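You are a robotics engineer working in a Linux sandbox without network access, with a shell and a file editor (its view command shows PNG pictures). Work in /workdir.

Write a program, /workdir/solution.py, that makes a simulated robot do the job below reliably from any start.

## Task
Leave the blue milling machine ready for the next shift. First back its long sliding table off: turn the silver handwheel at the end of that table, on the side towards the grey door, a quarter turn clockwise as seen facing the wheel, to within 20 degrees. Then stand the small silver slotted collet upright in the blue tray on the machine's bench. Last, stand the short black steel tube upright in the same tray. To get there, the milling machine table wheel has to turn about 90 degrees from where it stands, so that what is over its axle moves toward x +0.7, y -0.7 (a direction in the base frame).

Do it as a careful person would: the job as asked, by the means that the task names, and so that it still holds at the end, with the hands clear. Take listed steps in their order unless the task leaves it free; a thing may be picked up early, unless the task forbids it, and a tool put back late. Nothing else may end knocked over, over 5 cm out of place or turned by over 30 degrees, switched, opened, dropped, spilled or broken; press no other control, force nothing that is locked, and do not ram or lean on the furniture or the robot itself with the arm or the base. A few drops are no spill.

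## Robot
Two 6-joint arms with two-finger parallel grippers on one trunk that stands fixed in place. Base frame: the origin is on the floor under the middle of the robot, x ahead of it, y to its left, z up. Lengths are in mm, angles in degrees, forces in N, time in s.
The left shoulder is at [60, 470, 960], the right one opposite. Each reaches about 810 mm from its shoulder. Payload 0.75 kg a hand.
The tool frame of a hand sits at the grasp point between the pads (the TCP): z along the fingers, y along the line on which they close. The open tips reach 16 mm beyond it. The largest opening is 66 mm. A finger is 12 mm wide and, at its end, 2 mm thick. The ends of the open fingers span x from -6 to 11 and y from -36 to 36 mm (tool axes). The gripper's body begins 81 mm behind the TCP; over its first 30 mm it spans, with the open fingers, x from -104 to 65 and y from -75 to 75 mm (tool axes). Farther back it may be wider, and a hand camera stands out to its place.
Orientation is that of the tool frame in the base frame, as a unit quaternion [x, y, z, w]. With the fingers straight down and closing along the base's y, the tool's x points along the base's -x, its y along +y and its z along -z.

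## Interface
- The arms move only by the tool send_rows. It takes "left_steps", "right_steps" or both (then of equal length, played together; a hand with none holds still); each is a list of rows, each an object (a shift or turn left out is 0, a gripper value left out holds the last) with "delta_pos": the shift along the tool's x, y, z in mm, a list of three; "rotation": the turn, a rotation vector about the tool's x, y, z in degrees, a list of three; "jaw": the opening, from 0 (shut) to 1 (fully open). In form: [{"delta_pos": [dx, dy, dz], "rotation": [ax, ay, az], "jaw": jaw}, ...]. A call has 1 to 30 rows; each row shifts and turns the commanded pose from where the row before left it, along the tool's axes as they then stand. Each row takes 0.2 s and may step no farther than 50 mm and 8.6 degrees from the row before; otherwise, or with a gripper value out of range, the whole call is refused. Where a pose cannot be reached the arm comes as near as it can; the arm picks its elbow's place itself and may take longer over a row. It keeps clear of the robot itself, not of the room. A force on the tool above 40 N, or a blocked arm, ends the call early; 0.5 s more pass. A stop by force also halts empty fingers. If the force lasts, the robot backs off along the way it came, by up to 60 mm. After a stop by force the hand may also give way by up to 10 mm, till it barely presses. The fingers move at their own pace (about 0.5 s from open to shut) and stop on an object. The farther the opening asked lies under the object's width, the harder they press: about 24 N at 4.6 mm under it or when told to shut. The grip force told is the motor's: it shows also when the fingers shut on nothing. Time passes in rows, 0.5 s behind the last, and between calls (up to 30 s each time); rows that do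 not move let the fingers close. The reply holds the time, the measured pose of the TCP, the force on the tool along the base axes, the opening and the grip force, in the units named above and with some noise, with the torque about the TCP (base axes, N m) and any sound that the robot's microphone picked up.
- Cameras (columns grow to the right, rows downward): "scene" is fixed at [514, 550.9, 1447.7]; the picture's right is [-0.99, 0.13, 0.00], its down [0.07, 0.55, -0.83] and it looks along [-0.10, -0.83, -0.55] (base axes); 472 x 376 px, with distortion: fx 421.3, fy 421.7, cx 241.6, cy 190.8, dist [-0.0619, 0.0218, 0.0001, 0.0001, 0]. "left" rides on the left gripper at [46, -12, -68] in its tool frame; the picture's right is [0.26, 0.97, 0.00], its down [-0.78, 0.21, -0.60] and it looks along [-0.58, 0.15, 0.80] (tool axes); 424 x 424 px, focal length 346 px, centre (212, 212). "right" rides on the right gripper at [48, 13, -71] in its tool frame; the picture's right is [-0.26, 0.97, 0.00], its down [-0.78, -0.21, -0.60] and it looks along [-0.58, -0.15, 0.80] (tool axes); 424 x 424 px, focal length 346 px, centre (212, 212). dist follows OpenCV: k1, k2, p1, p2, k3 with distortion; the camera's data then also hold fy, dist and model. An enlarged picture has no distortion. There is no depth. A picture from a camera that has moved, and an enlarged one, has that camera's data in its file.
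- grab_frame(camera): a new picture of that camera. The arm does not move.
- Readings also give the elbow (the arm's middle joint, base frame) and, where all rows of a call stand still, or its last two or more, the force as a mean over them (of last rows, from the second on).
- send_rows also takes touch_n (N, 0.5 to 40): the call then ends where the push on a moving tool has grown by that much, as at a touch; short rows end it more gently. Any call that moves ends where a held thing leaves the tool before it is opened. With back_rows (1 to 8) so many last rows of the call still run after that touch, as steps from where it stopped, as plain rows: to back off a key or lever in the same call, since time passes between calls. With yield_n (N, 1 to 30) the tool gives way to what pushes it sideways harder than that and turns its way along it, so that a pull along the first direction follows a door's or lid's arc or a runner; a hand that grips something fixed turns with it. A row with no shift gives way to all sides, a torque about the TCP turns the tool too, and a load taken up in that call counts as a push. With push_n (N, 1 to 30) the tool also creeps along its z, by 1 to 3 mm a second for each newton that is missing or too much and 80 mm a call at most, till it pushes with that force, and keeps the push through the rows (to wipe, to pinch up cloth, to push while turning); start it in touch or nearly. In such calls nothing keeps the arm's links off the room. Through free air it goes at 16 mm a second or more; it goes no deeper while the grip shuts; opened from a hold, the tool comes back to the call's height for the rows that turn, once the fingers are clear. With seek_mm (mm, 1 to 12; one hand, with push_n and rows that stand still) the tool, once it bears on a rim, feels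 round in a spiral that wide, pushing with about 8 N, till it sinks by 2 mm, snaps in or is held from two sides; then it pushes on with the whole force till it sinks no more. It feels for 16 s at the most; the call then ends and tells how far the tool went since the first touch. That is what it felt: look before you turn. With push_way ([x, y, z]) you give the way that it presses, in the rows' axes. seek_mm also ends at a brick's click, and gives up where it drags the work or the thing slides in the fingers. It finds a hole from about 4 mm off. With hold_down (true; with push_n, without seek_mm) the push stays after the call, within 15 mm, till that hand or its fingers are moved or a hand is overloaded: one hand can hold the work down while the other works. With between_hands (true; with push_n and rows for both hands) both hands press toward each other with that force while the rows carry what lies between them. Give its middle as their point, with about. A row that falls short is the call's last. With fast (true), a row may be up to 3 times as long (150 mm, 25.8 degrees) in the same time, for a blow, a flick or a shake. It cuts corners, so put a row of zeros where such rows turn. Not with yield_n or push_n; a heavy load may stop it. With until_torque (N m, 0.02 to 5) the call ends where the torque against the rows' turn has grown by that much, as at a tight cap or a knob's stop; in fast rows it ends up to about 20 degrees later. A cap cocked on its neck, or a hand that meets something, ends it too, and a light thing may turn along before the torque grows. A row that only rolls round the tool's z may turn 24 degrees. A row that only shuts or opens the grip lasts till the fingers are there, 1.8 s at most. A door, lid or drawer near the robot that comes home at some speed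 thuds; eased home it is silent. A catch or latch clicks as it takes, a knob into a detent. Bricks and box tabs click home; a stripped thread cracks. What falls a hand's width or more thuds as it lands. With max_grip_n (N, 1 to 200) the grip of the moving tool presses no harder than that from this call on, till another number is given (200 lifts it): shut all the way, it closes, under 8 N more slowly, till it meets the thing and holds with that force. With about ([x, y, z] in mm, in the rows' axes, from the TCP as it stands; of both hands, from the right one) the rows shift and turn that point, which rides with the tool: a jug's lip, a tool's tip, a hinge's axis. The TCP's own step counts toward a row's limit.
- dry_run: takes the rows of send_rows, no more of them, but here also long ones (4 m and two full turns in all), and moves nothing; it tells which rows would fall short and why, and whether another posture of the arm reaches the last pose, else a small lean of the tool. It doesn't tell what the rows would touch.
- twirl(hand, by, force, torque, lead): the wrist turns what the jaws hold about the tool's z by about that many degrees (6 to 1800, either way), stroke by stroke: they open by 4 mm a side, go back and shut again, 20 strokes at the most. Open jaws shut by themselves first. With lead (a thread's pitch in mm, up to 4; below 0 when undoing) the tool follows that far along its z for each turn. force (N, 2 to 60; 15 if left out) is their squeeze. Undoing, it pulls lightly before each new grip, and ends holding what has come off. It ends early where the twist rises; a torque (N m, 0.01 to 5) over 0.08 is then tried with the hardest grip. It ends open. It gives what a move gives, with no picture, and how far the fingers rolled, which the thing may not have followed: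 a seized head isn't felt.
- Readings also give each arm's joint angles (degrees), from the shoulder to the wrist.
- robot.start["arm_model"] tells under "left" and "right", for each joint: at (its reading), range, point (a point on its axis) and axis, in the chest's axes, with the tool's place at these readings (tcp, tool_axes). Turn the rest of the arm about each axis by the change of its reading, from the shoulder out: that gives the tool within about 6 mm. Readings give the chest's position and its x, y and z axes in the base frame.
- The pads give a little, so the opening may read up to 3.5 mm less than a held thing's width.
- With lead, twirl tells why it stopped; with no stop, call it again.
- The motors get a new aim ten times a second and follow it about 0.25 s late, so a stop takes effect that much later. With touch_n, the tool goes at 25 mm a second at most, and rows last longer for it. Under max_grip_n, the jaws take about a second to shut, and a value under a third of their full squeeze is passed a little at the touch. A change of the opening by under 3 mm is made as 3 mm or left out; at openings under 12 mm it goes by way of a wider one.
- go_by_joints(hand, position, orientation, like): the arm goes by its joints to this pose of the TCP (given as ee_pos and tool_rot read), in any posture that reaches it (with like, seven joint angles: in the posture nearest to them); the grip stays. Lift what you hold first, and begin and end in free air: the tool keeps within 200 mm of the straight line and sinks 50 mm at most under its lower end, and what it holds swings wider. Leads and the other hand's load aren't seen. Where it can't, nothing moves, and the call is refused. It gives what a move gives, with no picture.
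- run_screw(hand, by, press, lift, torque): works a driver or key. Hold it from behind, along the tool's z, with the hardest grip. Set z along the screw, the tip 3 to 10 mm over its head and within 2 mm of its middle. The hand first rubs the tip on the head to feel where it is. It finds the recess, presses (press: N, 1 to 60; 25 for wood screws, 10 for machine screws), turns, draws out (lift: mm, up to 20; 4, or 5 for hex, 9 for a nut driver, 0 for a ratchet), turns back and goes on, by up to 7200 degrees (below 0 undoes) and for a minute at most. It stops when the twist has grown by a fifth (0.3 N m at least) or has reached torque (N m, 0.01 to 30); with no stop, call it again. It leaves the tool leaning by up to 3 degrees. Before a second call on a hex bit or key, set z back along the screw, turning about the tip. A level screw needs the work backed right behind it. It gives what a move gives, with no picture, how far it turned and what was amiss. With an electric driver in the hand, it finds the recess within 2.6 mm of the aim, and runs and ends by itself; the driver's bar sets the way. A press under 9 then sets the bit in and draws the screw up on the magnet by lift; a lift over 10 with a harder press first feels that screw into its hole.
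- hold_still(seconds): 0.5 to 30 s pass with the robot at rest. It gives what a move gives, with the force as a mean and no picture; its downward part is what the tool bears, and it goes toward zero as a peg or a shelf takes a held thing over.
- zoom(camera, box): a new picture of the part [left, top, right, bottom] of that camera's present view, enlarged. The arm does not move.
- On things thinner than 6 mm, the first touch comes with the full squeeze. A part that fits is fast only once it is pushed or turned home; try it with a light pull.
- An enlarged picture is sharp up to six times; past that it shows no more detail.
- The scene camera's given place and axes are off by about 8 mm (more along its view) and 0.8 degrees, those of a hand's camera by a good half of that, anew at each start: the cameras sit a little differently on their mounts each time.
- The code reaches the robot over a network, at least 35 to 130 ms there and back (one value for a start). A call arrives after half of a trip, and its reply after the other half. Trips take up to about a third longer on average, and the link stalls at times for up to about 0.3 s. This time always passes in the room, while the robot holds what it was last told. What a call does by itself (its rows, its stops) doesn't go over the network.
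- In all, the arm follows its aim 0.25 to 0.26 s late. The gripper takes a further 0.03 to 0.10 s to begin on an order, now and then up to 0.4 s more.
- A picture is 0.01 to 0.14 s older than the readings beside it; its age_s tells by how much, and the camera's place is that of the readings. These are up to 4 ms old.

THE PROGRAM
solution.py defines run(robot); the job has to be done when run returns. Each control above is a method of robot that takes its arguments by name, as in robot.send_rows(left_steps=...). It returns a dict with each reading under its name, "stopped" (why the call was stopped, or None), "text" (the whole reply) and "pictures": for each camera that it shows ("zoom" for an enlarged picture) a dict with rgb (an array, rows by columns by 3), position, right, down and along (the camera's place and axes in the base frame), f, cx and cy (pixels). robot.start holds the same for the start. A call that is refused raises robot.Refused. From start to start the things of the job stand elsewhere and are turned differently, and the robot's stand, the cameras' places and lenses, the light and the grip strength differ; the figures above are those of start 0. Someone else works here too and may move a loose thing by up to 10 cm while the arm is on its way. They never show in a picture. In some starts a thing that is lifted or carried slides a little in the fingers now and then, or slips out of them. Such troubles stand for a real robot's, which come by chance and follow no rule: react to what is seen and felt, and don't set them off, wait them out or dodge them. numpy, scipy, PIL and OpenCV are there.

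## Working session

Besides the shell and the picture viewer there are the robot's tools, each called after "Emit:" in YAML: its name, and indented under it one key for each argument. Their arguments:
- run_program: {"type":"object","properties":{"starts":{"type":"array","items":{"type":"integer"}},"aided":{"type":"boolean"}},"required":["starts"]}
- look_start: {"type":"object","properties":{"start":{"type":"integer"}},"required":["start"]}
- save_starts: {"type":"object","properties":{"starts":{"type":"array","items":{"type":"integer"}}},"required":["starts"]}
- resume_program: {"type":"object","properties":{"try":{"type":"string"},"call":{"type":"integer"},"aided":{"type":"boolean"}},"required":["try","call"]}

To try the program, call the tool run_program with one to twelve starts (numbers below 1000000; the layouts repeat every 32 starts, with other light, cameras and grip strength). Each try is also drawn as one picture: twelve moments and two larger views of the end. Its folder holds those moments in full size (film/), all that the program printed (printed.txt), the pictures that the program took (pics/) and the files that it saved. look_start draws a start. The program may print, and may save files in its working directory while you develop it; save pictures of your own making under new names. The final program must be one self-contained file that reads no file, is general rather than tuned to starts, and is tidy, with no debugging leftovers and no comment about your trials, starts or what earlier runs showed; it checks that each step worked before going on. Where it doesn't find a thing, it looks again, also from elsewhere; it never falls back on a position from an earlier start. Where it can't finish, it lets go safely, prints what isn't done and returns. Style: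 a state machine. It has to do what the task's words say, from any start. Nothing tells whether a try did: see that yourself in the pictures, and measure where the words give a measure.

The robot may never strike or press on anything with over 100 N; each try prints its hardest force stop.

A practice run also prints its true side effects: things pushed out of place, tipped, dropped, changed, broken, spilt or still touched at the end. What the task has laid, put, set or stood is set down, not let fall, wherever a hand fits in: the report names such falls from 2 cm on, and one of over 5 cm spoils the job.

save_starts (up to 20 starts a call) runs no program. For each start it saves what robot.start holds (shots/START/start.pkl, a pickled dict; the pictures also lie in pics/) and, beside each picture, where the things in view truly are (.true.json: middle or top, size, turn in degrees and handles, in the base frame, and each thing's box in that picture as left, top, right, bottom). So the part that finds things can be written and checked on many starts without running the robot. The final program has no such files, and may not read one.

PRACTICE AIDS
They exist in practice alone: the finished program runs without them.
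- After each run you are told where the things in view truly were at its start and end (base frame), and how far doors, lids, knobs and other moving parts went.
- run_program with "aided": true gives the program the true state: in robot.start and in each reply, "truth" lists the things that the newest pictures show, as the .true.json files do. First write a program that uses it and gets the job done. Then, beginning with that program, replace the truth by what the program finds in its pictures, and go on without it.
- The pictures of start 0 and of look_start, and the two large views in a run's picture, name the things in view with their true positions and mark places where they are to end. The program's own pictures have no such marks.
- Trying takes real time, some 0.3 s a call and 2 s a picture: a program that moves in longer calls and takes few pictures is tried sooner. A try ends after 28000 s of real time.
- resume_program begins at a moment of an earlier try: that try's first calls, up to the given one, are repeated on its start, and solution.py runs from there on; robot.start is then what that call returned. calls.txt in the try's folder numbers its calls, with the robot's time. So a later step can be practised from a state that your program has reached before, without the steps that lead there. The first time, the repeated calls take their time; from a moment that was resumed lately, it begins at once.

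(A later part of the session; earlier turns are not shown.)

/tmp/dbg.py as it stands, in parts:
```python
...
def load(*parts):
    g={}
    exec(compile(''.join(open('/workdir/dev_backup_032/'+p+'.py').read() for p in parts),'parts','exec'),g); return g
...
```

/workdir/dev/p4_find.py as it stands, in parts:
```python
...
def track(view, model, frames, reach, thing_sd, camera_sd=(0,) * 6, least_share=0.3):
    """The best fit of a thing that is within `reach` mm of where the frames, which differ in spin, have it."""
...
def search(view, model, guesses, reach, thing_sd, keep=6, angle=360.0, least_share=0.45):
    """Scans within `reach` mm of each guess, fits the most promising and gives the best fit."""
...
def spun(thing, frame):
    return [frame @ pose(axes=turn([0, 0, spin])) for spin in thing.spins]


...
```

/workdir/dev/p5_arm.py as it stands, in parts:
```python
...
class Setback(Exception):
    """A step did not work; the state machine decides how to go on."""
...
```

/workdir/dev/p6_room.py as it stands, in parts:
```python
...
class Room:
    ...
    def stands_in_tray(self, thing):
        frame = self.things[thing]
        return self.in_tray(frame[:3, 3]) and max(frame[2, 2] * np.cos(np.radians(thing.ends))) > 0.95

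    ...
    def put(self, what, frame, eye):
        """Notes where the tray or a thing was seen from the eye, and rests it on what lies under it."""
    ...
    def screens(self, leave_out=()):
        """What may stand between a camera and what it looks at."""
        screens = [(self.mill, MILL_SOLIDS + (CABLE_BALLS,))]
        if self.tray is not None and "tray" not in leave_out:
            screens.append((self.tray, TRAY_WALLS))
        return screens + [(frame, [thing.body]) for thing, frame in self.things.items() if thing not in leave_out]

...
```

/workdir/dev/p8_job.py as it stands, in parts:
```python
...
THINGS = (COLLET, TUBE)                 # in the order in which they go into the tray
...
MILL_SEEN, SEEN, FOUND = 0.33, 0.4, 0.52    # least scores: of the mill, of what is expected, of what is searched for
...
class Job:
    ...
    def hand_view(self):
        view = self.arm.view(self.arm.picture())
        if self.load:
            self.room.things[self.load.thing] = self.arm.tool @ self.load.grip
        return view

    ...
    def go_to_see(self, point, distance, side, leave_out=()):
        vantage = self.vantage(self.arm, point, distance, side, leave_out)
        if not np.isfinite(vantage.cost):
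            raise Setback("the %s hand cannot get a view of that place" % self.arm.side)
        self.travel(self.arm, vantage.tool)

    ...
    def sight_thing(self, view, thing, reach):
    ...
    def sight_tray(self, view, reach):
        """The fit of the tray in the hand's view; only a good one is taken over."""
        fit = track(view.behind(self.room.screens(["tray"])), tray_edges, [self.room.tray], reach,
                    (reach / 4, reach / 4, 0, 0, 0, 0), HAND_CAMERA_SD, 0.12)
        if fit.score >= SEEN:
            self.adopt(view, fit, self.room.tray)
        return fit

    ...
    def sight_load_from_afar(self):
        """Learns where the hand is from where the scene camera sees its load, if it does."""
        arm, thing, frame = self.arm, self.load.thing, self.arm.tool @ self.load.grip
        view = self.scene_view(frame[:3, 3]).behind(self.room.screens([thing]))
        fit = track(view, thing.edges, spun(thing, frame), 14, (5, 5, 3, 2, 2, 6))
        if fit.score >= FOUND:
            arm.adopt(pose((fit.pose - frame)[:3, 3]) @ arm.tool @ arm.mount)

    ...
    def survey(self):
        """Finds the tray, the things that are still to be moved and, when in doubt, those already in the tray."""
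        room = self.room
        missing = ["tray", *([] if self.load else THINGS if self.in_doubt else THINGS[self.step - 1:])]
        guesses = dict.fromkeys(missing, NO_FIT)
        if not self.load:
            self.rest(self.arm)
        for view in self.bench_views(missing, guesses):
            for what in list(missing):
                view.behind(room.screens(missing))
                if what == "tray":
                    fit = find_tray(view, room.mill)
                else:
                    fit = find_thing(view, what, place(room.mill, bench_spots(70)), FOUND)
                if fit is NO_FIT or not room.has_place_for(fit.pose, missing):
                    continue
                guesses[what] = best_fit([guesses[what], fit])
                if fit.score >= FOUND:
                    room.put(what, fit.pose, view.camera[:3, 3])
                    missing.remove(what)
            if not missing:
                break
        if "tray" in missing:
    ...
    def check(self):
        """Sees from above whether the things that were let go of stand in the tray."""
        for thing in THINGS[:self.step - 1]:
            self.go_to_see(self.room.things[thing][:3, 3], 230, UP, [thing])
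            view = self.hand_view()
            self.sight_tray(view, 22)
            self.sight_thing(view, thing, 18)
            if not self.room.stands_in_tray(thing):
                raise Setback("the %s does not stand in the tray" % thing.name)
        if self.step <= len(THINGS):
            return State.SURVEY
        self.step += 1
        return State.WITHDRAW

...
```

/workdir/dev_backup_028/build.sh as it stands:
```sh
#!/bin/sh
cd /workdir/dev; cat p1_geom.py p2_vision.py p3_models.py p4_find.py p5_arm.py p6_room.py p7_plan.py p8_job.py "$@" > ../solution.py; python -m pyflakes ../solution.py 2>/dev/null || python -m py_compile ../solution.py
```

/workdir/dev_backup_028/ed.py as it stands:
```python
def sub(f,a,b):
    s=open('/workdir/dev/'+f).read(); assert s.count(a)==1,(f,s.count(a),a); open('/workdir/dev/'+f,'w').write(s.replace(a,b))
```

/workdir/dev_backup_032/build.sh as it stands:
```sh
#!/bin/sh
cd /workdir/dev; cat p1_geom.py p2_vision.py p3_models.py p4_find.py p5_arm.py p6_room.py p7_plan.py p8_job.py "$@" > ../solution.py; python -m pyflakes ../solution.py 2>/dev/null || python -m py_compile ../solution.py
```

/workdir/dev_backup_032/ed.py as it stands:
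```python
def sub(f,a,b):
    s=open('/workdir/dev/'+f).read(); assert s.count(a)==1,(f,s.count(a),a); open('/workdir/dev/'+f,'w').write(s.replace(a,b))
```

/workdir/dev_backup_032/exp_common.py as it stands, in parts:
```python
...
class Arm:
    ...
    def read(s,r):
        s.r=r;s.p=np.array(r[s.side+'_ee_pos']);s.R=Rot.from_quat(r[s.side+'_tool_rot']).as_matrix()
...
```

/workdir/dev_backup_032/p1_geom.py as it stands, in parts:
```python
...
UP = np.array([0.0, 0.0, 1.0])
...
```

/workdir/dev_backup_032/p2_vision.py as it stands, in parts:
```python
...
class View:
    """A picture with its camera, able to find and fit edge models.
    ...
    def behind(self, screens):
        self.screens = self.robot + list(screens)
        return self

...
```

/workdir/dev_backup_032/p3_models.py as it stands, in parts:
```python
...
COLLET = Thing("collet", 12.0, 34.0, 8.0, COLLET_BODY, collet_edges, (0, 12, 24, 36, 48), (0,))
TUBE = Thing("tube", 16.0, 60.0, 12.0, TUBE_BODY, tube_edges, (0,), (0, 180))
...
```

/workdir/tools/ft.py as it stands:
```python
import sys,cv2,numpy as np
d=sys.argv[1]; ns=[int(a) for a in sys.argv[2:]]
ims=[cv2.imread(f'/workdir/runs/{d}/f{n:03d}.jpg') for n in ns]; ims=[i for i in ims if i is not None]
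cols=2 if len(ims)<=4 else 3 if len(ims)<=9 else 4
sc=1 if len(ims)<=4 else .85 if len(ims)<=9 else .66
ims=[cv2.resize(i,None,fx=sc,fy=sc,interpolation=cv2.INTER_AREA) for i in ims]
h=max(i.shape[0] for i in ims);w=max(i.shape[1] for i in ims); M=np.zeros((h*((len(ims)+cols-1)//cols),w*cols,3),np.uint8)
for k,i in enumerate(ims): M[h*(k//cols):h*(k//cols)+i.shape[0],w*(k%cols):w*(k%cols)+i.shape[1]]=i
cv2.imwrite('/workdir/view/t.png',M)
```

```bash
cd /workdir/runs; awk '/^      t/{t=$2} t>182' 035_start229/log.txt | cut -c1-200 | grep -v 'search\|mount' | head -90
```

```text
      t 182.9 r 7 at [448.8  -3.3 930.9] q [52. 39. 45. -7. 60. 24.] lead [ 0.1  3.1  0.6  0.3 -0.4 -0. ] F [ 7. 10.  3.] 0.0 26.1  ['stopped in row 7 (right hand): the held thing left the tool; the c
  SETBACK the tube has left the fingers
RECOVER cpu 44 err [ 8.3 -8.1  0.4] [6.2 0.2 3.5]
      t 185.3 r 9 at [ 426.1  -14.2 1001.2] q [54. 47. 46. -8. 66. 26.] lead [ 0.2  1.3 -0.5 -0.1  0.1  0.4] F [-1. -1. -8.] 0.0 25.7  
      t 186.5 r 3 at [425.7 -15.1 993.7] q [54. 46. 46. -7. 66. 25.] lead [ 0.  -0.8  0.1  0.2  0.1  0.2] F [-3. -1.  2.] 0.0 25.6  
      t 188.0 r 3 at [425.6 -15.2 990.6] q [54. 46. 46. -7. 66. 25.] lead [ 0.2 -0.7 -0.1 -0.4  0.3  0.4] F [4. 7. 7.] 65.8 0.0  
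SURVEY cpu 44 err [ 8.3 -8.1  0.4] [6.2 0.2 3.5]
      t 194.0 r 27 at [ 271.1 -425.  1103. ] q [  8. 105.  96.   7.  98.  -7.] lead [ 1.6 -0.2 -0.6 -0.9  0.6  1.7] F [9. 4. 4.] 65.8 0.0  
    #52 track tube_edges 0.28/0.82 at [ 468.1 -271.2  864.9] moved [-0.1  0.1 -0. ] [-0.4 -0.4  0.5] hand [-0. -0. -0.] [0. 0. 0.]
    #53 track tube_edges 0.29/0.82 at [ 468.4 -271.4  864.9] moved [ 0.2 -0.1  0. ] [-0.2 -0.4  0.3] hand [-0. -0. -0.] [0. 0. 0.]
    #56 track tube_edges 0.72/0.93 at [446.7 -57.8 866.1] moved [0.  0.5 0.5] [-0.4 -0.4 -0. ] hand [-0. -0. -0.] [0. 0. 0.]
    #57 track tube_edges 0.72/0.93 at [446.7 -57.7 866.2] moved [0.  0.6 0.5] [-0.5 -0.5 -0. ] hand [-0. -0. -0.] [0. 0. 0.]
PLAN cpu 51 err [ 8.3 -8.1  0.4] [6.2 0.2 3.5]
  plan 7.1 right lean 51 [[  51.2   52.7   99.4 -115.2   15.8  -64.9]] [[  8.   52.1  80.4  47.4  50.8 -85.3]]
APPROACH cpu 52 err [ 8.3 -8.1  0.4] [6.2 0.2 3.5]
      t 207.7 r 26 at [392.6 -45.4 967. ] q [54. 46. 48. -5. 77. 54.] lead [ 0.1 -1.1 -0.9 -0.1 -0.1  0.2] F [-12. -16.  -3.] 65.8 0.2  
    #58 track tube_edges 0.61/1.00 at [436.4 -58.8 865.5] moved [-10.3  -0.3   0. ] [-1.1  2.3 -3.1] hand [1.2 0.  0.1] [ 0.4 -1.1  0.9]
GRASP cpu 52 err [ 7.1 -8.1  0.5] [ 5.7 -0.9  2.7]
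      t 215.0 r 30 at [454.2 -99.7 958.1] q [ 55.  60.  90. -64.  37. -38.] lead [ 0.1  0.8 -0.3  1.  -0.  -1.5] F [ 9. 13. -3.] 65.8 0.2  
      t 218.7 r 16 at [382.3 -96.8 917.7] q [ 56.  67. 109. -91.  19. -83.] lead [ 0.   0.7  0.1  0.9 -0.4 -1. ] F [ 8. 10. -6.] 65.8 0.0  
      t 220.2 r 3 at [380.9 -97.  917.6] q [ 56.  67. 110. -93.  18. -81.] lead [ 0.1  0.5 -0.3  2.8 -0.1 -2.9] F [ 6. 12. -5.] 44.8 0.0  
    #59 track tube_edges 0.68/0.86 at [442.4 -50.  865.5] moved [6.  8.8 0. ] [0.2 0.8 2.5] hand [-1.9 -2.9  0.7] [-0.5  0.1 -1. ]
      t 222.6 r 7 at [409.7 -74.1 888.6] q [ 53.  58. 102. -99.  13. -79.] lead [-0.1 -1.1 -0.5 -0.2 -0.2 -0.1] F [-9. -8.  5.] 44.8 0.0  
      t 223.6 r 2 at [412.2 -76.1 888.7] q [  52.   58.  102. -100.   14.  -79.] lead [-0.1 -1.1  0.1  0.1  0.3 -0.3] F [-1. -2.  2.] 44.8 0.1  
    #60 track tube_edges 0.70/0.91 at [443.3 -50.3 865.5] moved [ 0.9 -0.3  0. ] [-0.8  0.2  0.4] hand [-3.7  1.1 -1.8] [0.1 0.5 0.5]
      t 225.5 r 5 at [430.  -59.1 874.5] q [  51.   53.   96. -101.   13.  -78.] lead [-0.3 -1.9 -0.7  1.5 -0.2 -1.5] F [-13. -12.  15.] 44.8 0.0  
      t 226.5 r 2 at [431.1 -58.  874.6] q [  51.   53.   96. -101.   13.  -79.] lead [-0.5 -2.3 -0.4  1.6  0.2 -1.8] F [-12. -11.  20.] 44.8 0.1  
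      t 227.4 r 2 at [431.2 -57.9 874.3] q [  51.   53.   96. -100.   13.  -80.] lead [-0.7 -2.6  0.5  1.  -0.3 -1. ] F [-9. -6. 18.] 44.8 0.1  
      t 228.4 r 2 at [432.1 -58.7 873.8] q [  51.   53.   96. -100.   13.  -80.] lead [-0.6 -3.   0.7  0.5  0.3 -0.5] F [-9. -5. 22.] 44.8 0.1  
    #61 track tube_edges 0.66/1.00 at [443.9 -50.3 865.5] moved [ 0.6 -0.1  0. ] [-0.9 -0.8  0.2] hand [-2.5  0.2 -1.4] [0.1 0.2 0.1]
      t 229.7 r 2 at [430.8 -59.4 871.9] q [ 51.  53.  96. -98.  13. -81.] lead [-0.8 -3.3  0.7  0.1 -0.2 -1.4] F [-10.  -6.  22.] 44.8 0.2  
      t 230.7 r 2 at [430.6 -58.9 871.9] q [ 51.  53.  96. -99.  13. -80.] lead [-1.  -3.6  0.7  0.4  0.4 -2.6] F [-11.  -4.  24.] 44.8 0.2  
      t 231.6 r 2 at [430.6 -58.9 871.8] q [ 51.  53.  95. -98.  13. -81.] lead [-1.2 -3.9  0.9 -0.3  0.5 -2.2] F [-10.  -2.  27.] 44.8 0.0  
      t 232.6 r 2 at [429.8 -57.9 873.4] q [  51.   53.   96. -100.   13.  -80.] lead [-1.6 -4.4  0.8  1.1  0.2 -3.7] F [-1. -0.  2.] 44.8 0.1  ['stopped in row 2 (right hand): the force on the tool p
      t 233.9 r 3 at [431.1 -58.3 875. ] q [ 51.  53.  95. -99.  13. -80.] lead [ 0.1 -0.1  0.2 -0.9 -0.1  1. ] F [-2. -2.  4.] 29.0 33.2  
      t 235.9 r 7 at [431.6 -67.4 891.6] q [  51.   56.   95.  -70.   14. -112.] lead [ 0.2  1.7 -0.9  0.9  0.5 -1.6] F [ 2.  0. -9.] 27.4 32.7  
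      t 237.5 r 5 at [432.6 -62.8 901.6] q [  51.   56.   94.  -68.   14. -112.] lead [ 0.4  1.8 -0.6 -0.6  0.2  0.2] F [ 3. -0. -7.] 27.4 33.1  
      t 238.9 r 4 at [430.9 -59.5 909.4] q [  51.   57.   94.  -69.   14. -111.] lead [ 0.4  1.7 -0.3 -0.7 -0.1  0. ] F [ 8.  7. -8.] 27.4 32.9  
      t 240.1 r 3 at [431.6 -58.7 917.2] q [  51.   58.   94.  -70.   14. -110.] lead [ 0.3  1.7 -0.6  0.6  0.2 -1.5] F [ 5.  4. -8.] 27.4 32.5  
CARRY cpu 53 err [  1.1 -12.5  -3.6] [ 5.6 -1.8  3.1]
    #62 track tube_edges 0.81/0.73 at [443.8 -49.3 906.8] moved [-0.2 -0.7 -2.6] [ 1.  -2.2 -0.4] hand [0. 0. 0.] [0. 0. 0.]
      t 247.5 r 30 at [ 507.3 -279.5  968.3] q [ 21.  71.  94.  12.  37. -75.] lead [ 0.2  1.5 -1.2 -1.1  0.4  1.1] F [ -0.   1. -10.] 27.3 32.4  
      t 251.3 r 16 at [ 550.6 -280.9  934.3] q [ 14.  60.  87.  39.  39. -61.] lead [ 0.6 -0.3 -0.9 -1.1 -0.5  0.8] F [-12.  -4.   0.] 27.3 32.3  
SET_DOWN cpu 54 err [  1.1 -12.5  -3.6] [ 5.6 -1.8  3.1]
    #63 track tray_edges 0.51/0.83 at [ 561.4 -313.4  850.1] moved [-2.2 -2.   0.1] [ 0.   0.  -1.4] hand [ 0. -0. -0.] [0. 0. 0.]
    #64 track tray_edges 0.23/0.27 at [ 582.3 -313.1  850. ] moved [18.7 -1.6  0. ] [0. 0. 0.] hand [-6.1  0.5 -5.1] [3.3 0.6 1.9]
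    #65 track tube_edges 0.79/0.72 at [ 559.5 -272.3  919.2] moved [1.7 1.5 0.3] [ 2.3 -3.4  0.5] hand [-0. -0. -0.] [0. 0. 0.]
    #66 track tube_edges 0.21/0.88 at [ 566.1 -281.4  924.1] moved [ 6.6 -9.1  5. ] [ 0.5 -0.3 -0. ] hand [ 0. -0. -0.] [0. 0. 0.]
      t 253.4 r 2 at [ 549.1 -280.6  915.8] q [ 14.  58.  86.  36.  39. -57.] lead [ 0.4 -0.5 -1.2 -1.2  0.2  0.8] F [-15.  -4.  -2.] 27.3 33.6  
      t 254.6 r 3 at [ 553.4 -288.5  934.9] q [ 13.  60.  85.  35.  40. -56.] lead [ 0.2  1.6 -1.1 -1.3 -0.2  0.6] F [ 6.  1. -7.] 27.3 33.7  
      t 255.7 r 3 at [ 551.2 -280.9  919.1] q [ 14.  58.  85.  35.  39. -57.] lead [ 0.6 -0.3 -1.1 -1.7 -0.4  1. ] F [-14.  -5.  -2.] 27.3 32.4  
      t 256.7 r 2 at [ 553.1 -286.1  931.8] q [ 14.  59.  85.  34.  40. -56.] lead [ 0.2  1.8 -0.6 -0.9 -0.3  0.4] F [ 6.  2. -8.] 27.3 33.1  
    #67 track tray_edges 0.37/0.21 at [ 564.3 -311.9  850. ] moved [ 0.7 -0.4  0. ] [0. 0. 0.] hand [-2.1  1.4  1.3] [ 3.  -1.2  2.3]
    #68 track tube_edges 0.80/0.72 at [ 561.9 -278.1  916. ] moved [ 0.1  0.1 -0.1] [-0.2  0.3  0.5] hand [-0. -0. -0.] [0. 0. 0.]
    #69 track tube_edges 0.19/0.87 at [ 555.6 -273.2  913.2] moved [-6.2  5.  -2.9] [-1.3  0.9 -0.1] hand [ 0. -0. -0.] [0. 0. 0.]
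      t 258.9 r 4 at [ 551.5 -280.6  911.2] q [ 14.  58.  87.  39.  36. -61.] lead [ 0.8 -1.2 -0.1 -2.  -0.2  1. ] F [ 1. -2. 12.] 27.3 32.7  
      t 259.9 r 2 at [ 553.1 -279.8  911.3] q [ 14.  57.  86.  38.  37. -60.] lead [ 0.2 -1.1 -0.8 -2.3 -0.3  1.3] F [-16.  -3.   5.] 27.3 32.3  
      t 260.8 r 2 at [ 552.6 -281.3  910. ] q [ 14.  57.  87.  38.  37. -59.] lead [ 0.1 -1.2  0.3 -2.5 -0.2  1.3] F [ 7.  3. 13.] 27.3 33.1  
      t 261.8 r 2 at [ 552.7 -281.4  909.8] q [ 14.  57.  87.  38.  37. -60.] lead [ 0.1 -1.2  0.3 -3.  -0.1  1.7] F [ 2.  3. 12.] 27.3 33.4  
    #70 track tray_edges none
    #71 track tube_edges 0.62/0.71 at [ 561.5 -273.6  894.5] moved [0.1 0.  0.5] [ 1.7 -2.2  0.9] hand [-0. -0. -0.] [0. 0. 0.]
      t 263.5 r 4 at [ 554.4 -279.3  909.6] q [ 15.  56.  85.  33.  38. -55.] lead [ 0.4 -2.1 -0.5 -2.6  0.1  1.5] F [-17.  -4.  12.] 27.3 32.6  
      t 265.1 r 5 at [ 554.3 -279.9  908.6] q [ 15.  57.  85.  34.  38. -56.] lead [-0.2 -2.6  0.4 -2.   0.2  0.7] F [ 5.  1. 23.] 27.3 33.2  
RELEASE cpu 56 err [  1.1 -12.5  -3.6] [ 5.6 -1.8  3.1]
    #72 track tray_edges none
    #73 track tube_edges 0.65/0.70 at [ 563.2 -272.3  894. ] moved [0.1 0.  0.8] [ 1.9 -2.9  1.7] hand [-0. -0. -0.] [0. 0. 0.]
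      t 266.4 r 2 at [ 554.1 -279.9  909.5] q [ 15.  57.  85.  33.  38. -56.] lead [ 0.3  0.1 -0.3 -1.8 -0.2  0.7] F [-4.  1. -0.] 27.3 33.7  
      t 267.8 r 3 at [ 554.8 -281.8  908.9] q [ 15.  57.  85.  33.  38. -56.] lead [ 0.5  0.2 -0.2 -1.6 -0.4  0.9] F [-3.  1. -0.] 46.3 0.1  
      t 270.1 r 9 at [ 525.1 -313.5  960.6] q [ 12.  67.  90.  30.  44. -55.] lead [ 0.6  1.2 -0.5 -2.3  0.1  1.6] F [16.  4. -3.] 46.3 0.1  
      t 271.5 r 3 at [ 525.  -315.6  959.8] q [ 12.  67.  90.  29.  44. -54.] lead [ 0.7  1.2 -0.5 -1.4  0.1  1.3] F [12.  2. -4.] 66.0 0.0  
CHECK cpu 57 err [  1.1 -12.5  -3.6] [ 5.6 -1.8  3.1]
      t 274.5 r 12 at [ 527.2 -352.5 1001. ] q [ 14.  51.  51.   4.  93. -12.] lead [ 0.7 -0.6 -1.1 -1.3  0.3  0.4] F [-20.  -6.  -7.] 66.0 0.0  
    #74 track tray_edges 0.79/0.83 at [ 575.8 -315.4  850. ] moved [12.2 -3.9  0. ] [0. 0. 0.] hand [-6.4  2.1 -5. ] [-1.   3.7  1.2]
    #75 track collet_edges 0.71/1.00 at [ 578.5 -344.6  871.5] moved [-3.8  1.2  0. ] [ 0.  0. -1.] hand [ 3. -1. -7.] [ 0.5  1.1 -0.2]
      t 277.0 r 6 at [ 528.5 -290.3 1018.9] q [ 21.  50.  43.   4.  95. -11.] lead [ 0.8 -0.9 -1.5 -1.1  0.5  0.1] F [-21.  -8.  -9.] 66.0 0.0  
    #76 track tray_edges 0.76/0.90 at [ 575.3 -313.6  850. ] moved [3.3 0.5 0. ] [0. 0. 0.] hand [-1.7 -0.3  5.8] [ 0.5 -0.7  0.3]
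    #77 track tube_edges 0.65/1.00 at [ 560.9 -266.9  884.5] moved [-14.    7.6   0. ] [-0.  0.  1.] hand [11.  -6.   0.4] [ 0.5 -0.7 -2.2]
WITHDRAW cpu 58 err [ -1.6 -20.8   2. ] [4.  1.  3.9]
      t 281.7 r 17 at [ 272.6 -429.6 1107.7] q [ 13. 107.  96.   4.  99.  -3.] lead [ 2.   0.4  0.2 -1.2 -0.1  1.6] F [8. 4. 6.] 66.0 0.1  
REPORT cpu 58 err [ -1.6 -20.8   2. ] [4.  1.  3.9]
```

View /workdir/runs/035_start229/film.png

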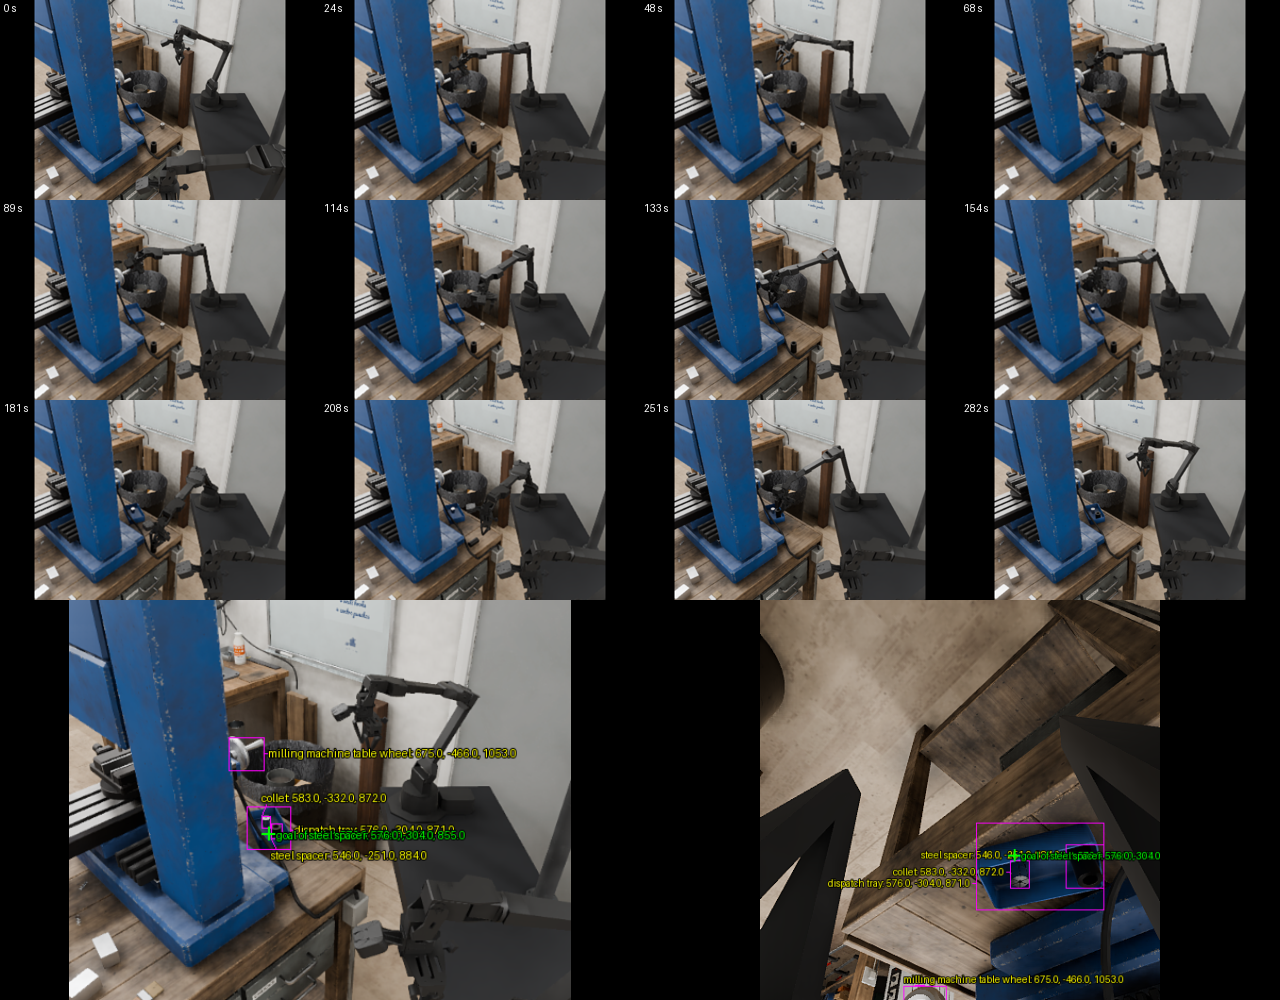

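```bash
cd /workdir; python tools/ft.py 035_start229 64 66 67 69 70 77
```

```text
(no output)
```

View /workdir/view/t.png

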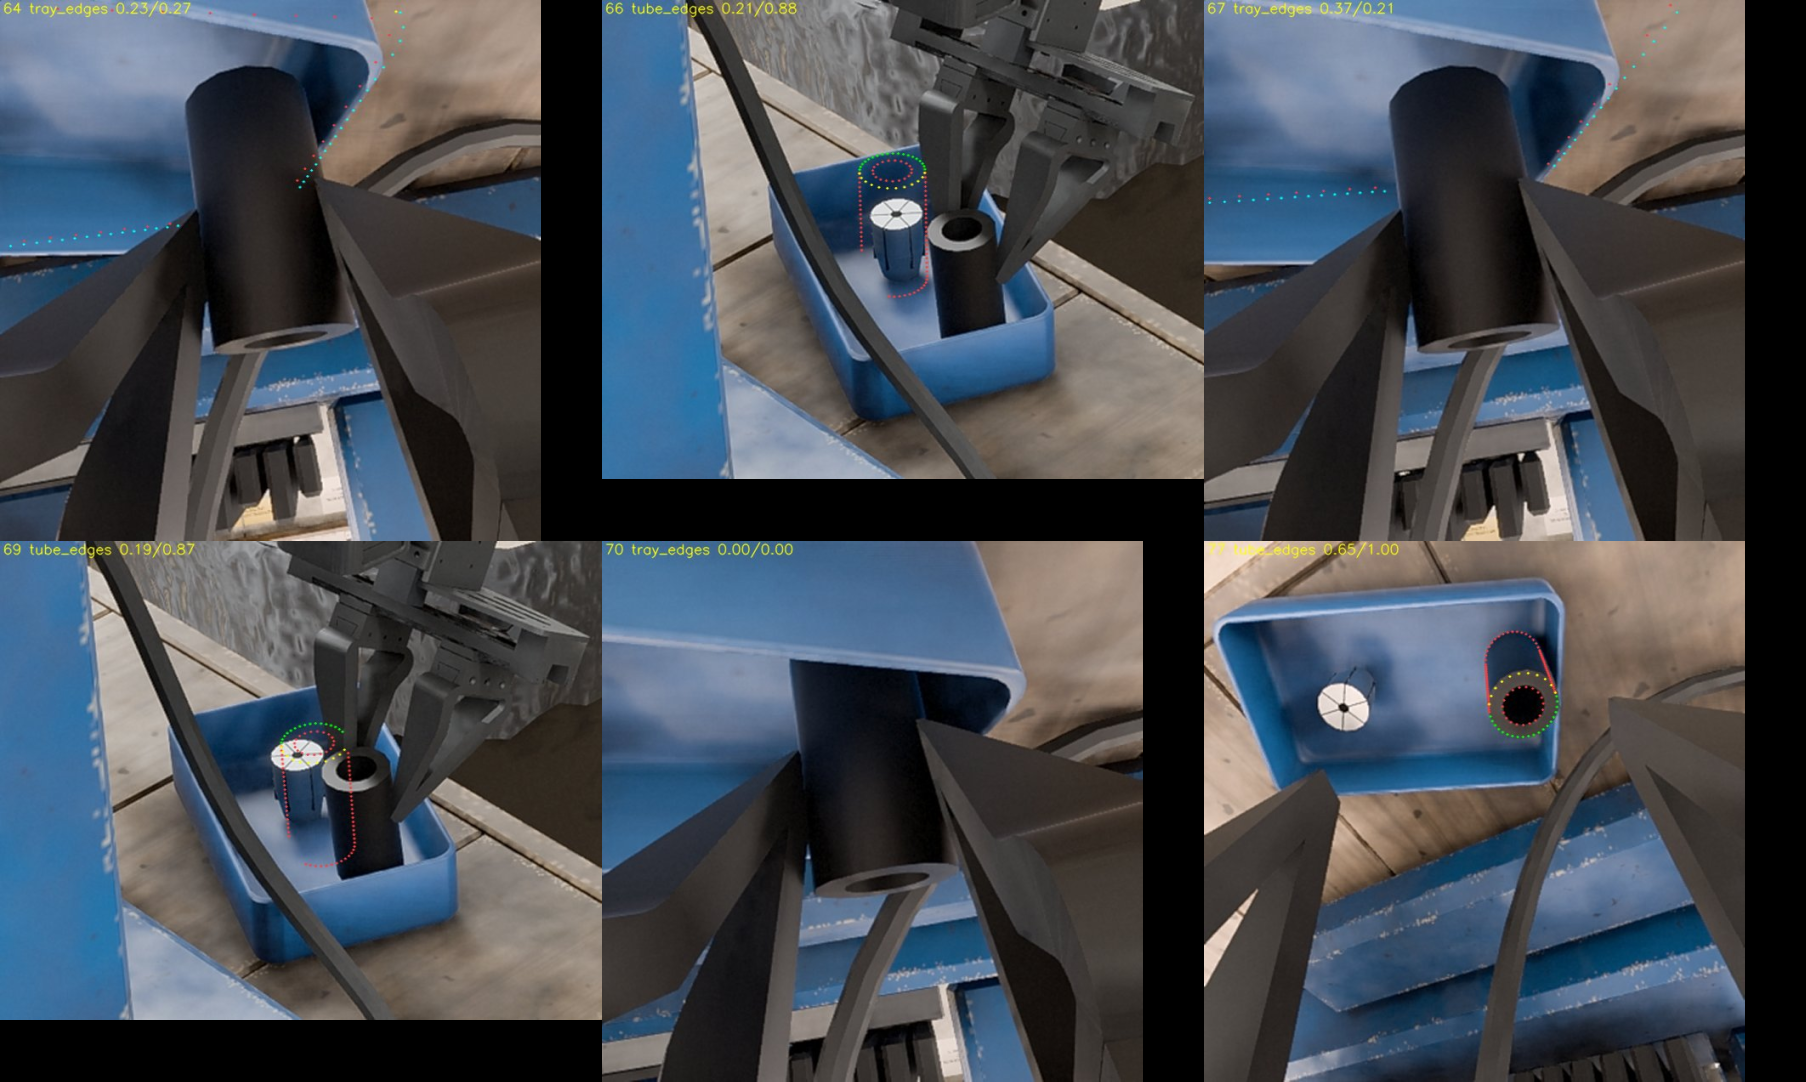

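```bash
cd /workdir/runs; cat > /workdir/tools/fix.py <<'EOF'
import re,sys,glob,os
for d in sorted(sum((glob.glob(a) for a in sys.argv[1:]),[])):
    if not os.path.exists(d+'/log.txt'): continue
    L=open(d+'/log.txt').read().split('\n'); st='';out=[]
    for l in L:
        if re.match('[A-Z_]+ cpu',l):
            st=l.split()[0]
            if st=='SET_DOWN': out.append('||'); n=0
        if st=='SET_DOWN':
            if 'track' in l:
                m=re.search(r'track (\w\w)\w+ (none|[\d.]+)',l); n+=1
                if n==1: continue
                mv=re.search(r'moved \[([^\]]*)\]',l); mv=max(abs(float(x)) for x in mv.group(1).split()) if mv else 0
                out.append(m.group(1)[:2]+m.group(2).replace('0.','').replace('none','--')+('(%.0f)'%mv if mv>5 else ''))
            if l.startswith('      t') and out[-1]!='/': out.append('/')
    print(d[4:],' '.join(out))
EOF
python /workdir/tools/fix.py '023*' '034*' '035*' | cut -c1-200
```

```text
start108 || tr82 co78 / tr38 co84 co57 / tr54 co84 / || tr77 tu82 / tr72 tu79 / tr-- tu72 /
start109 || tr76 co83 / tr-- co79 co-- / tr-- co83 / || tr69 tu83 / tr73 tu83 / tr67 tu84 /
start110 || tr55 co82 / tr-- co82 co-- / tr-- co84 / || tr58 tu76 / tr-- tu83 tu82 / tr-- tu79 /
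start111 || tr82 co82 / tr-- co79 co-- / tr-- co78 / || tr73 tu79 / tr76 tu79 / tr-- tu70 /
start112 || tr55 co78 / tr-- co73 co63 / tr-- co77 / || tr60(8) tu75 / tr60 tu76 / tr-- tu62 /
start113 || tr66 co79 / tr71 co81 / tr67 co79 / || tr60 tu78 / tr61 tu74 / tr64 tu70 /
start114 || tr72 co65 / tr68 co70 / tr65 co70 / || tr65 tu62 / tr59 tu64 / tr-- tu60 /
start115 || tr65 co73 / tr60 co73 / tr58 co70 / || tr51 tu69 / tr49 tu79 || tr57 tu79 / tr54 tu80 / tr59 tu76 /
start116 || tr66 co80 / tr56 co77 / tr52 co78 / || tr52 tu79 / tr63 tu80 / tr-- tu79 /
start117 || tr-- co87 co65 / tr-- co86 co70 / tr-- co84 / || tr74 tu80 / tr69 tu76 / tr-- tu76 /
start118 || tr51 co79 / tr56 co67 / tr-- / || tr64 tu78 / tr56 tu79 / tr56 tu69 /
start98 || tr63 co72 / tr55 co76 / tr65 co80 / || tr69 tu69 / tr72 tu68 / tr72 /
start215 || tr78 co74 / tr-- co72 co57(6) / tr39 co74 / || tr55 tu72 / tr62 tu78 / tr74 tu65 /
start216 || tr84(5) co83 / tr77 co80 / tr77 co79 / || tr72 tu77 / tr54 tu82 / tr-- tu76 /
start217 || tr68 co81 / tr65 co81 / tr59 co81 / || tr66 tu74 / tr71 tu82 / tr-- tu76 /
start218 || tr71 co84 / tr71 co83 / tr68 co81 / || tr65(6) tu83 / tr73 tu76 / tr-- tu80 /
start219 || tr57 co72 / tr61 co75 / tr53 co79 / || tr53 tu76 / tr48 tu79 / tr44 tu66 /
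start220 || tr-- co82 co59(6) / tr-- co83 co71 / tr-- co78 / || tr73 co75 / tr69 co82 / tr63 co81 / || tr64(9) tu62(5) || tr66 tu72 / tr66 tu79 / tr73 tu72 /
start221 || tr52 co69 / tr-- co69 co59 / tr-- co68 / || tr72 tu82 / tr74 tu79 / tr-- tu78 /
start222 || tr30(7) co67 co-- / tr19 co56 co-- / tr-- co62 / || tr-- tu62 tu46(8) / tr25 tu66 tu42(8) / tr48 tu61 /
start223 || tr69(6) co82 / tr69 co80 / tr72 co78 / || tr76 tu85 / tr69 tu82 / tr85 tu82 /
start224 || || tr75(6) co79 / tr-- co82 co54(8) / tr-- co81 /
start225 || tr-- co78 co63(6) / tr74 co79 / tr-- co77 / || tr73 tu69 / tr75 tu76 / tr-- tu69 /
start226 || tr59 co65 / tr55 co65 / tr63 / || tr59 tu76 / tr60 tu75 / tr57 tu69 /
start227 || tr83 co83 / tr67 co85 / tr65 co85 / || tr70 tu73 / tr76 tu81 / tr-- tu62 /
start228 || tr69 co73 / tr71 co80 / tr64 co81 / || tr67 tu77 / tr76 tu73 / tr57 tu74 /
start229 || tr42 co75(10) || tr39 co72 co44 / tr48 co74 / tr68 co71 / || tr23(19) tu79 tu21(9) / tr37 tu80 tu19(6) / tr-- tu62 /
start230 || tr75 co73 / tr-- co73 co58 / tr-- co72 / || tr72 tu70 / tr-- tu78 tu70 / tr-- tu71 /
start231 || tr-- co79 co-- / tr-- co80 co-- / tr-- co77 / || tr70 tu84 / tr68 tu82 / tr-- tu80 /
start232 || tr68 co78 / tr75 co81 / tr79 co79 / || tr51 tu74 / tr48 tu78 / tr64 tu79 /
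start233 || tr84 co84 / tr74 co84 / tr58 co82 / || tr75 tu72 / tr75 tu78 / tr81 tu61 /
start234 || tr71 co80 / tr60 co81 / tr-- co78 / || tr58 tu73 / tr59 tu76 / tr-- tu72 /
start235 || tr79 co77 / tr-- co80 co-- / tr-- co79 / || tr62 tu81 / tr-- tu79 tu71 / tr-- tu77 /
start236 || tr-- co80 co64 / tr-- co82 co64 / tr-- co78 / || tr75 tu78 / tr-- tu77 tu74 / tr60 tu70 /
start237 || tr-- co86 co-- / tr-- co84 co-- / tr-- co83 / || tr68 tu78 / tr65 tu82 / tr-- tu82 /
start256 || tr57 co81 / tr-- co76 co-- / tr-- co75 / || tr82 tu79 / tr-- tu76 tu67 / tr-- tu81 /
```

```bash
cd /workdir/dev; python - <<'EOF'
from ed import sub
sub('p8_job.py','fit = track(view, thing.edges, spun(thing, frame), 14, (5, 5, 3, 2, 2, 6))','fit = track(view, thing.edges, spun(thing, frame), 40, (12, 12, 3, 2, 2, 6))')
sub('p8_job.py','''        for thing in THINGS[:self.step - 1]:
            self.go_to_see(self.room.things[thing][:3, 3], 230, UP, [thing])
            view = self.hand_view()
            self.sight_tray(view, 22)
            self.sight_thing(view, thing, 18)
            if not self.room.stands_in_tray(thing):
                raise Setback("the %s does not stand in the tray" % thing.name)
''','''        room = self.room
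        for thing in THINGS[:self.step - 1]:
            self.go_to_see(room.things[thing][:3, 3], 230, UP, [thing])
            view = self.hand_view()
            tray = self.sight_tray(view, 30)
            fit = track(view.behind(room.screens([thing])), thing.edges, spun(thing, room.things[thing]), 35,
                        (10, 10, 2, 0, 0, 6))
            if min(tray.score, fit.score) < SEEN:
                raise Setback("the %s is not to be seen in the tray" % thing.name)
            room.put(thing, fit.pose, view.camera[:3, 3])
            if not room.stands_in_tray(thing):
                raise Setback("the %s does not stand in the tray" % thing.name)
''')
EOF
cat > t27.py <<'EOF'
from t8 import *
np.set_printoptions(precision=1)
for d in sorted(glob.glob('/workdir/runs/03[45]*')):
    L=open(d+'/log.txt').read().split('\n'); st=''; ids=[]
    import re
    for l in L:
        if re.match('[A-Z_]+ cpu',l): st=l.split()[0]
        m=re.match(r' +#(\d+) track',l)
        if st=='SET_DOWN' and m: ids.append(int(m.group(1)))
    C=pickle.load(open(d+'/cases.pkl','rb'))
    for c in C:
        if c[0]=='track' and c[1] in ids and c[7]==14:
            v=View(c[2],c[3]); th=COLLET if 'collet' in c[5] else TUBE
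            a=track(v,th.edges,spun(th,c[6]),14,(5,5,3,2,2,6)); b=track(v,th.edges,spun(th,c[6]),40,(12,12,3,2,2,6))
            print(d[-3:],c[1],th.name,'run %.2f'%c[8][2],*['%.2f %s'%(f.score,None if f.pose is None else (f.pose-c[6])[:3,3]) for f in (a,b)])
EOF
python t27.py
```

```text
215 23 collet run 0.57 0.49 [ 5.8 -4.4 -0.8] 0.48 [ 6.3 -5.   0.6]
220 35 collet run 0.59 0.53 [-0.1 -6.1  3.6] 0.53 [ 0.2 -8.1  1.8]
220 38 collet run 0.71 0.56 [-0.  -0.3  1.3] 0.56 [-0.  -0.4  1.2]
221 23 collet run 0.59 0.49 [-2.3  2.6  0. ] 0.49 [-2.3  3.   0.6]
222 30 collet run 0.00 0.18 [-7.8 11.   3.4] 0.18 [-8.4 39.5  2.1]
222 33 collet run 0.00 0.16 [-4.5 10.7  3.2] 0.20 [-8.4 37.3  2.1]
222 49 tube run 0.46 0.34 [8.4 3.1 1.3] 0.36 [ 8.6  5.1 -0.2]
222 52 tube run 0.42 0.34 [8.7 4.1 0.9] 0.36 [28.6 -7.3 -0.4]
224 29 collet run 0.54 0.52 [ 8.5  5.7 -0.4] 0.52 [8.3 6.9 0.6]
225 21 collet run 0.63 0.36 [-6.   1.2  1.8] 0.35 [-6.6  2.3  0.7]
229 29 collet run 0.44 0.38 [ 4.9  3.4 -1.2] 0.37 [ 4.6  5.2 -0. ]
229 66 tube run 0.21 0.19 [ 6.6 -9.1  5. ] 0.58 [-28.6  26.6  -2.1]
229 69 tube run 0.19 0.22 [ -4.5 -10.3   5.4] 0.59 [-27.8  26.2  -1.9]
230 23 collet run 0.58 0.54 [ 5.1  3.5 -0.3] 0.54 [4.9 4.3 0.5]
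230 42 tube run 0.70 0.55 [4.1 3.3 0.5] 0.58 [4.  4.2 1.5]
231 46 collet run 0.00 0.19 [-0.7  2.9  0.8] 0.15 [-18.6  46.9   2.7]
231 49 collet run 0.00 0.18 [-16.9   6.3   3.9] 0.19 [-18.4  46.1   2.7]
235 31 collet run 0.00 0.26 [ 2.8 -2.9 -0.9] 0.26 [ 3.  -3.9  0.1]
235 50 tube run 0.71 0.41 [-0.2 -2.  -0. ] 0.41 [-0.1 -2.6  0.5]
236 21 collet run 0.64 0.45 [-3.7  1.4  1.4] 0.44 [-4.4  1.9  0.4]
236 24 collet run 0.64 0.43 [-0.1 -0.1  0.2] 0.43 [-0.1 -0.1  0.2]
236 43 tube run 0.74 0.60 [ 1.1 -1.8  0.6] 0.60 [ 1.3 -2.   0.9]
237 21 collet run 0.00 0.21 [-6.5 -1.4  0.2] 0.20 [-6.7 -1.4 -0. ]
237 24 collet run 0.00 0.21 [-4.4 -3.5 -0.6] 0.20 [-17.   41.1   1.5]
256 23 collet run 0.00 0.25 [ 0.3 -1.1 -0.3] 0.23 [-21.4 -14.9  -1.8]
256 42 tube run 0.67 0.47 [ 2.  -1.6 -0.2] 0.47 [ 1.9 -1.8 -0. ]
```

```bash
cd /workdir/dev; sed -i 's/spun(thing, frame), 40, (12, 12, 3, 2, 2, 6))/spun(thing, frame), 50, (12, 12, 3, 2, 2, 6))/' p8_job.py; ./build.sh log.py; awk 'length>120' p*.py
```

```text
(no output)
```

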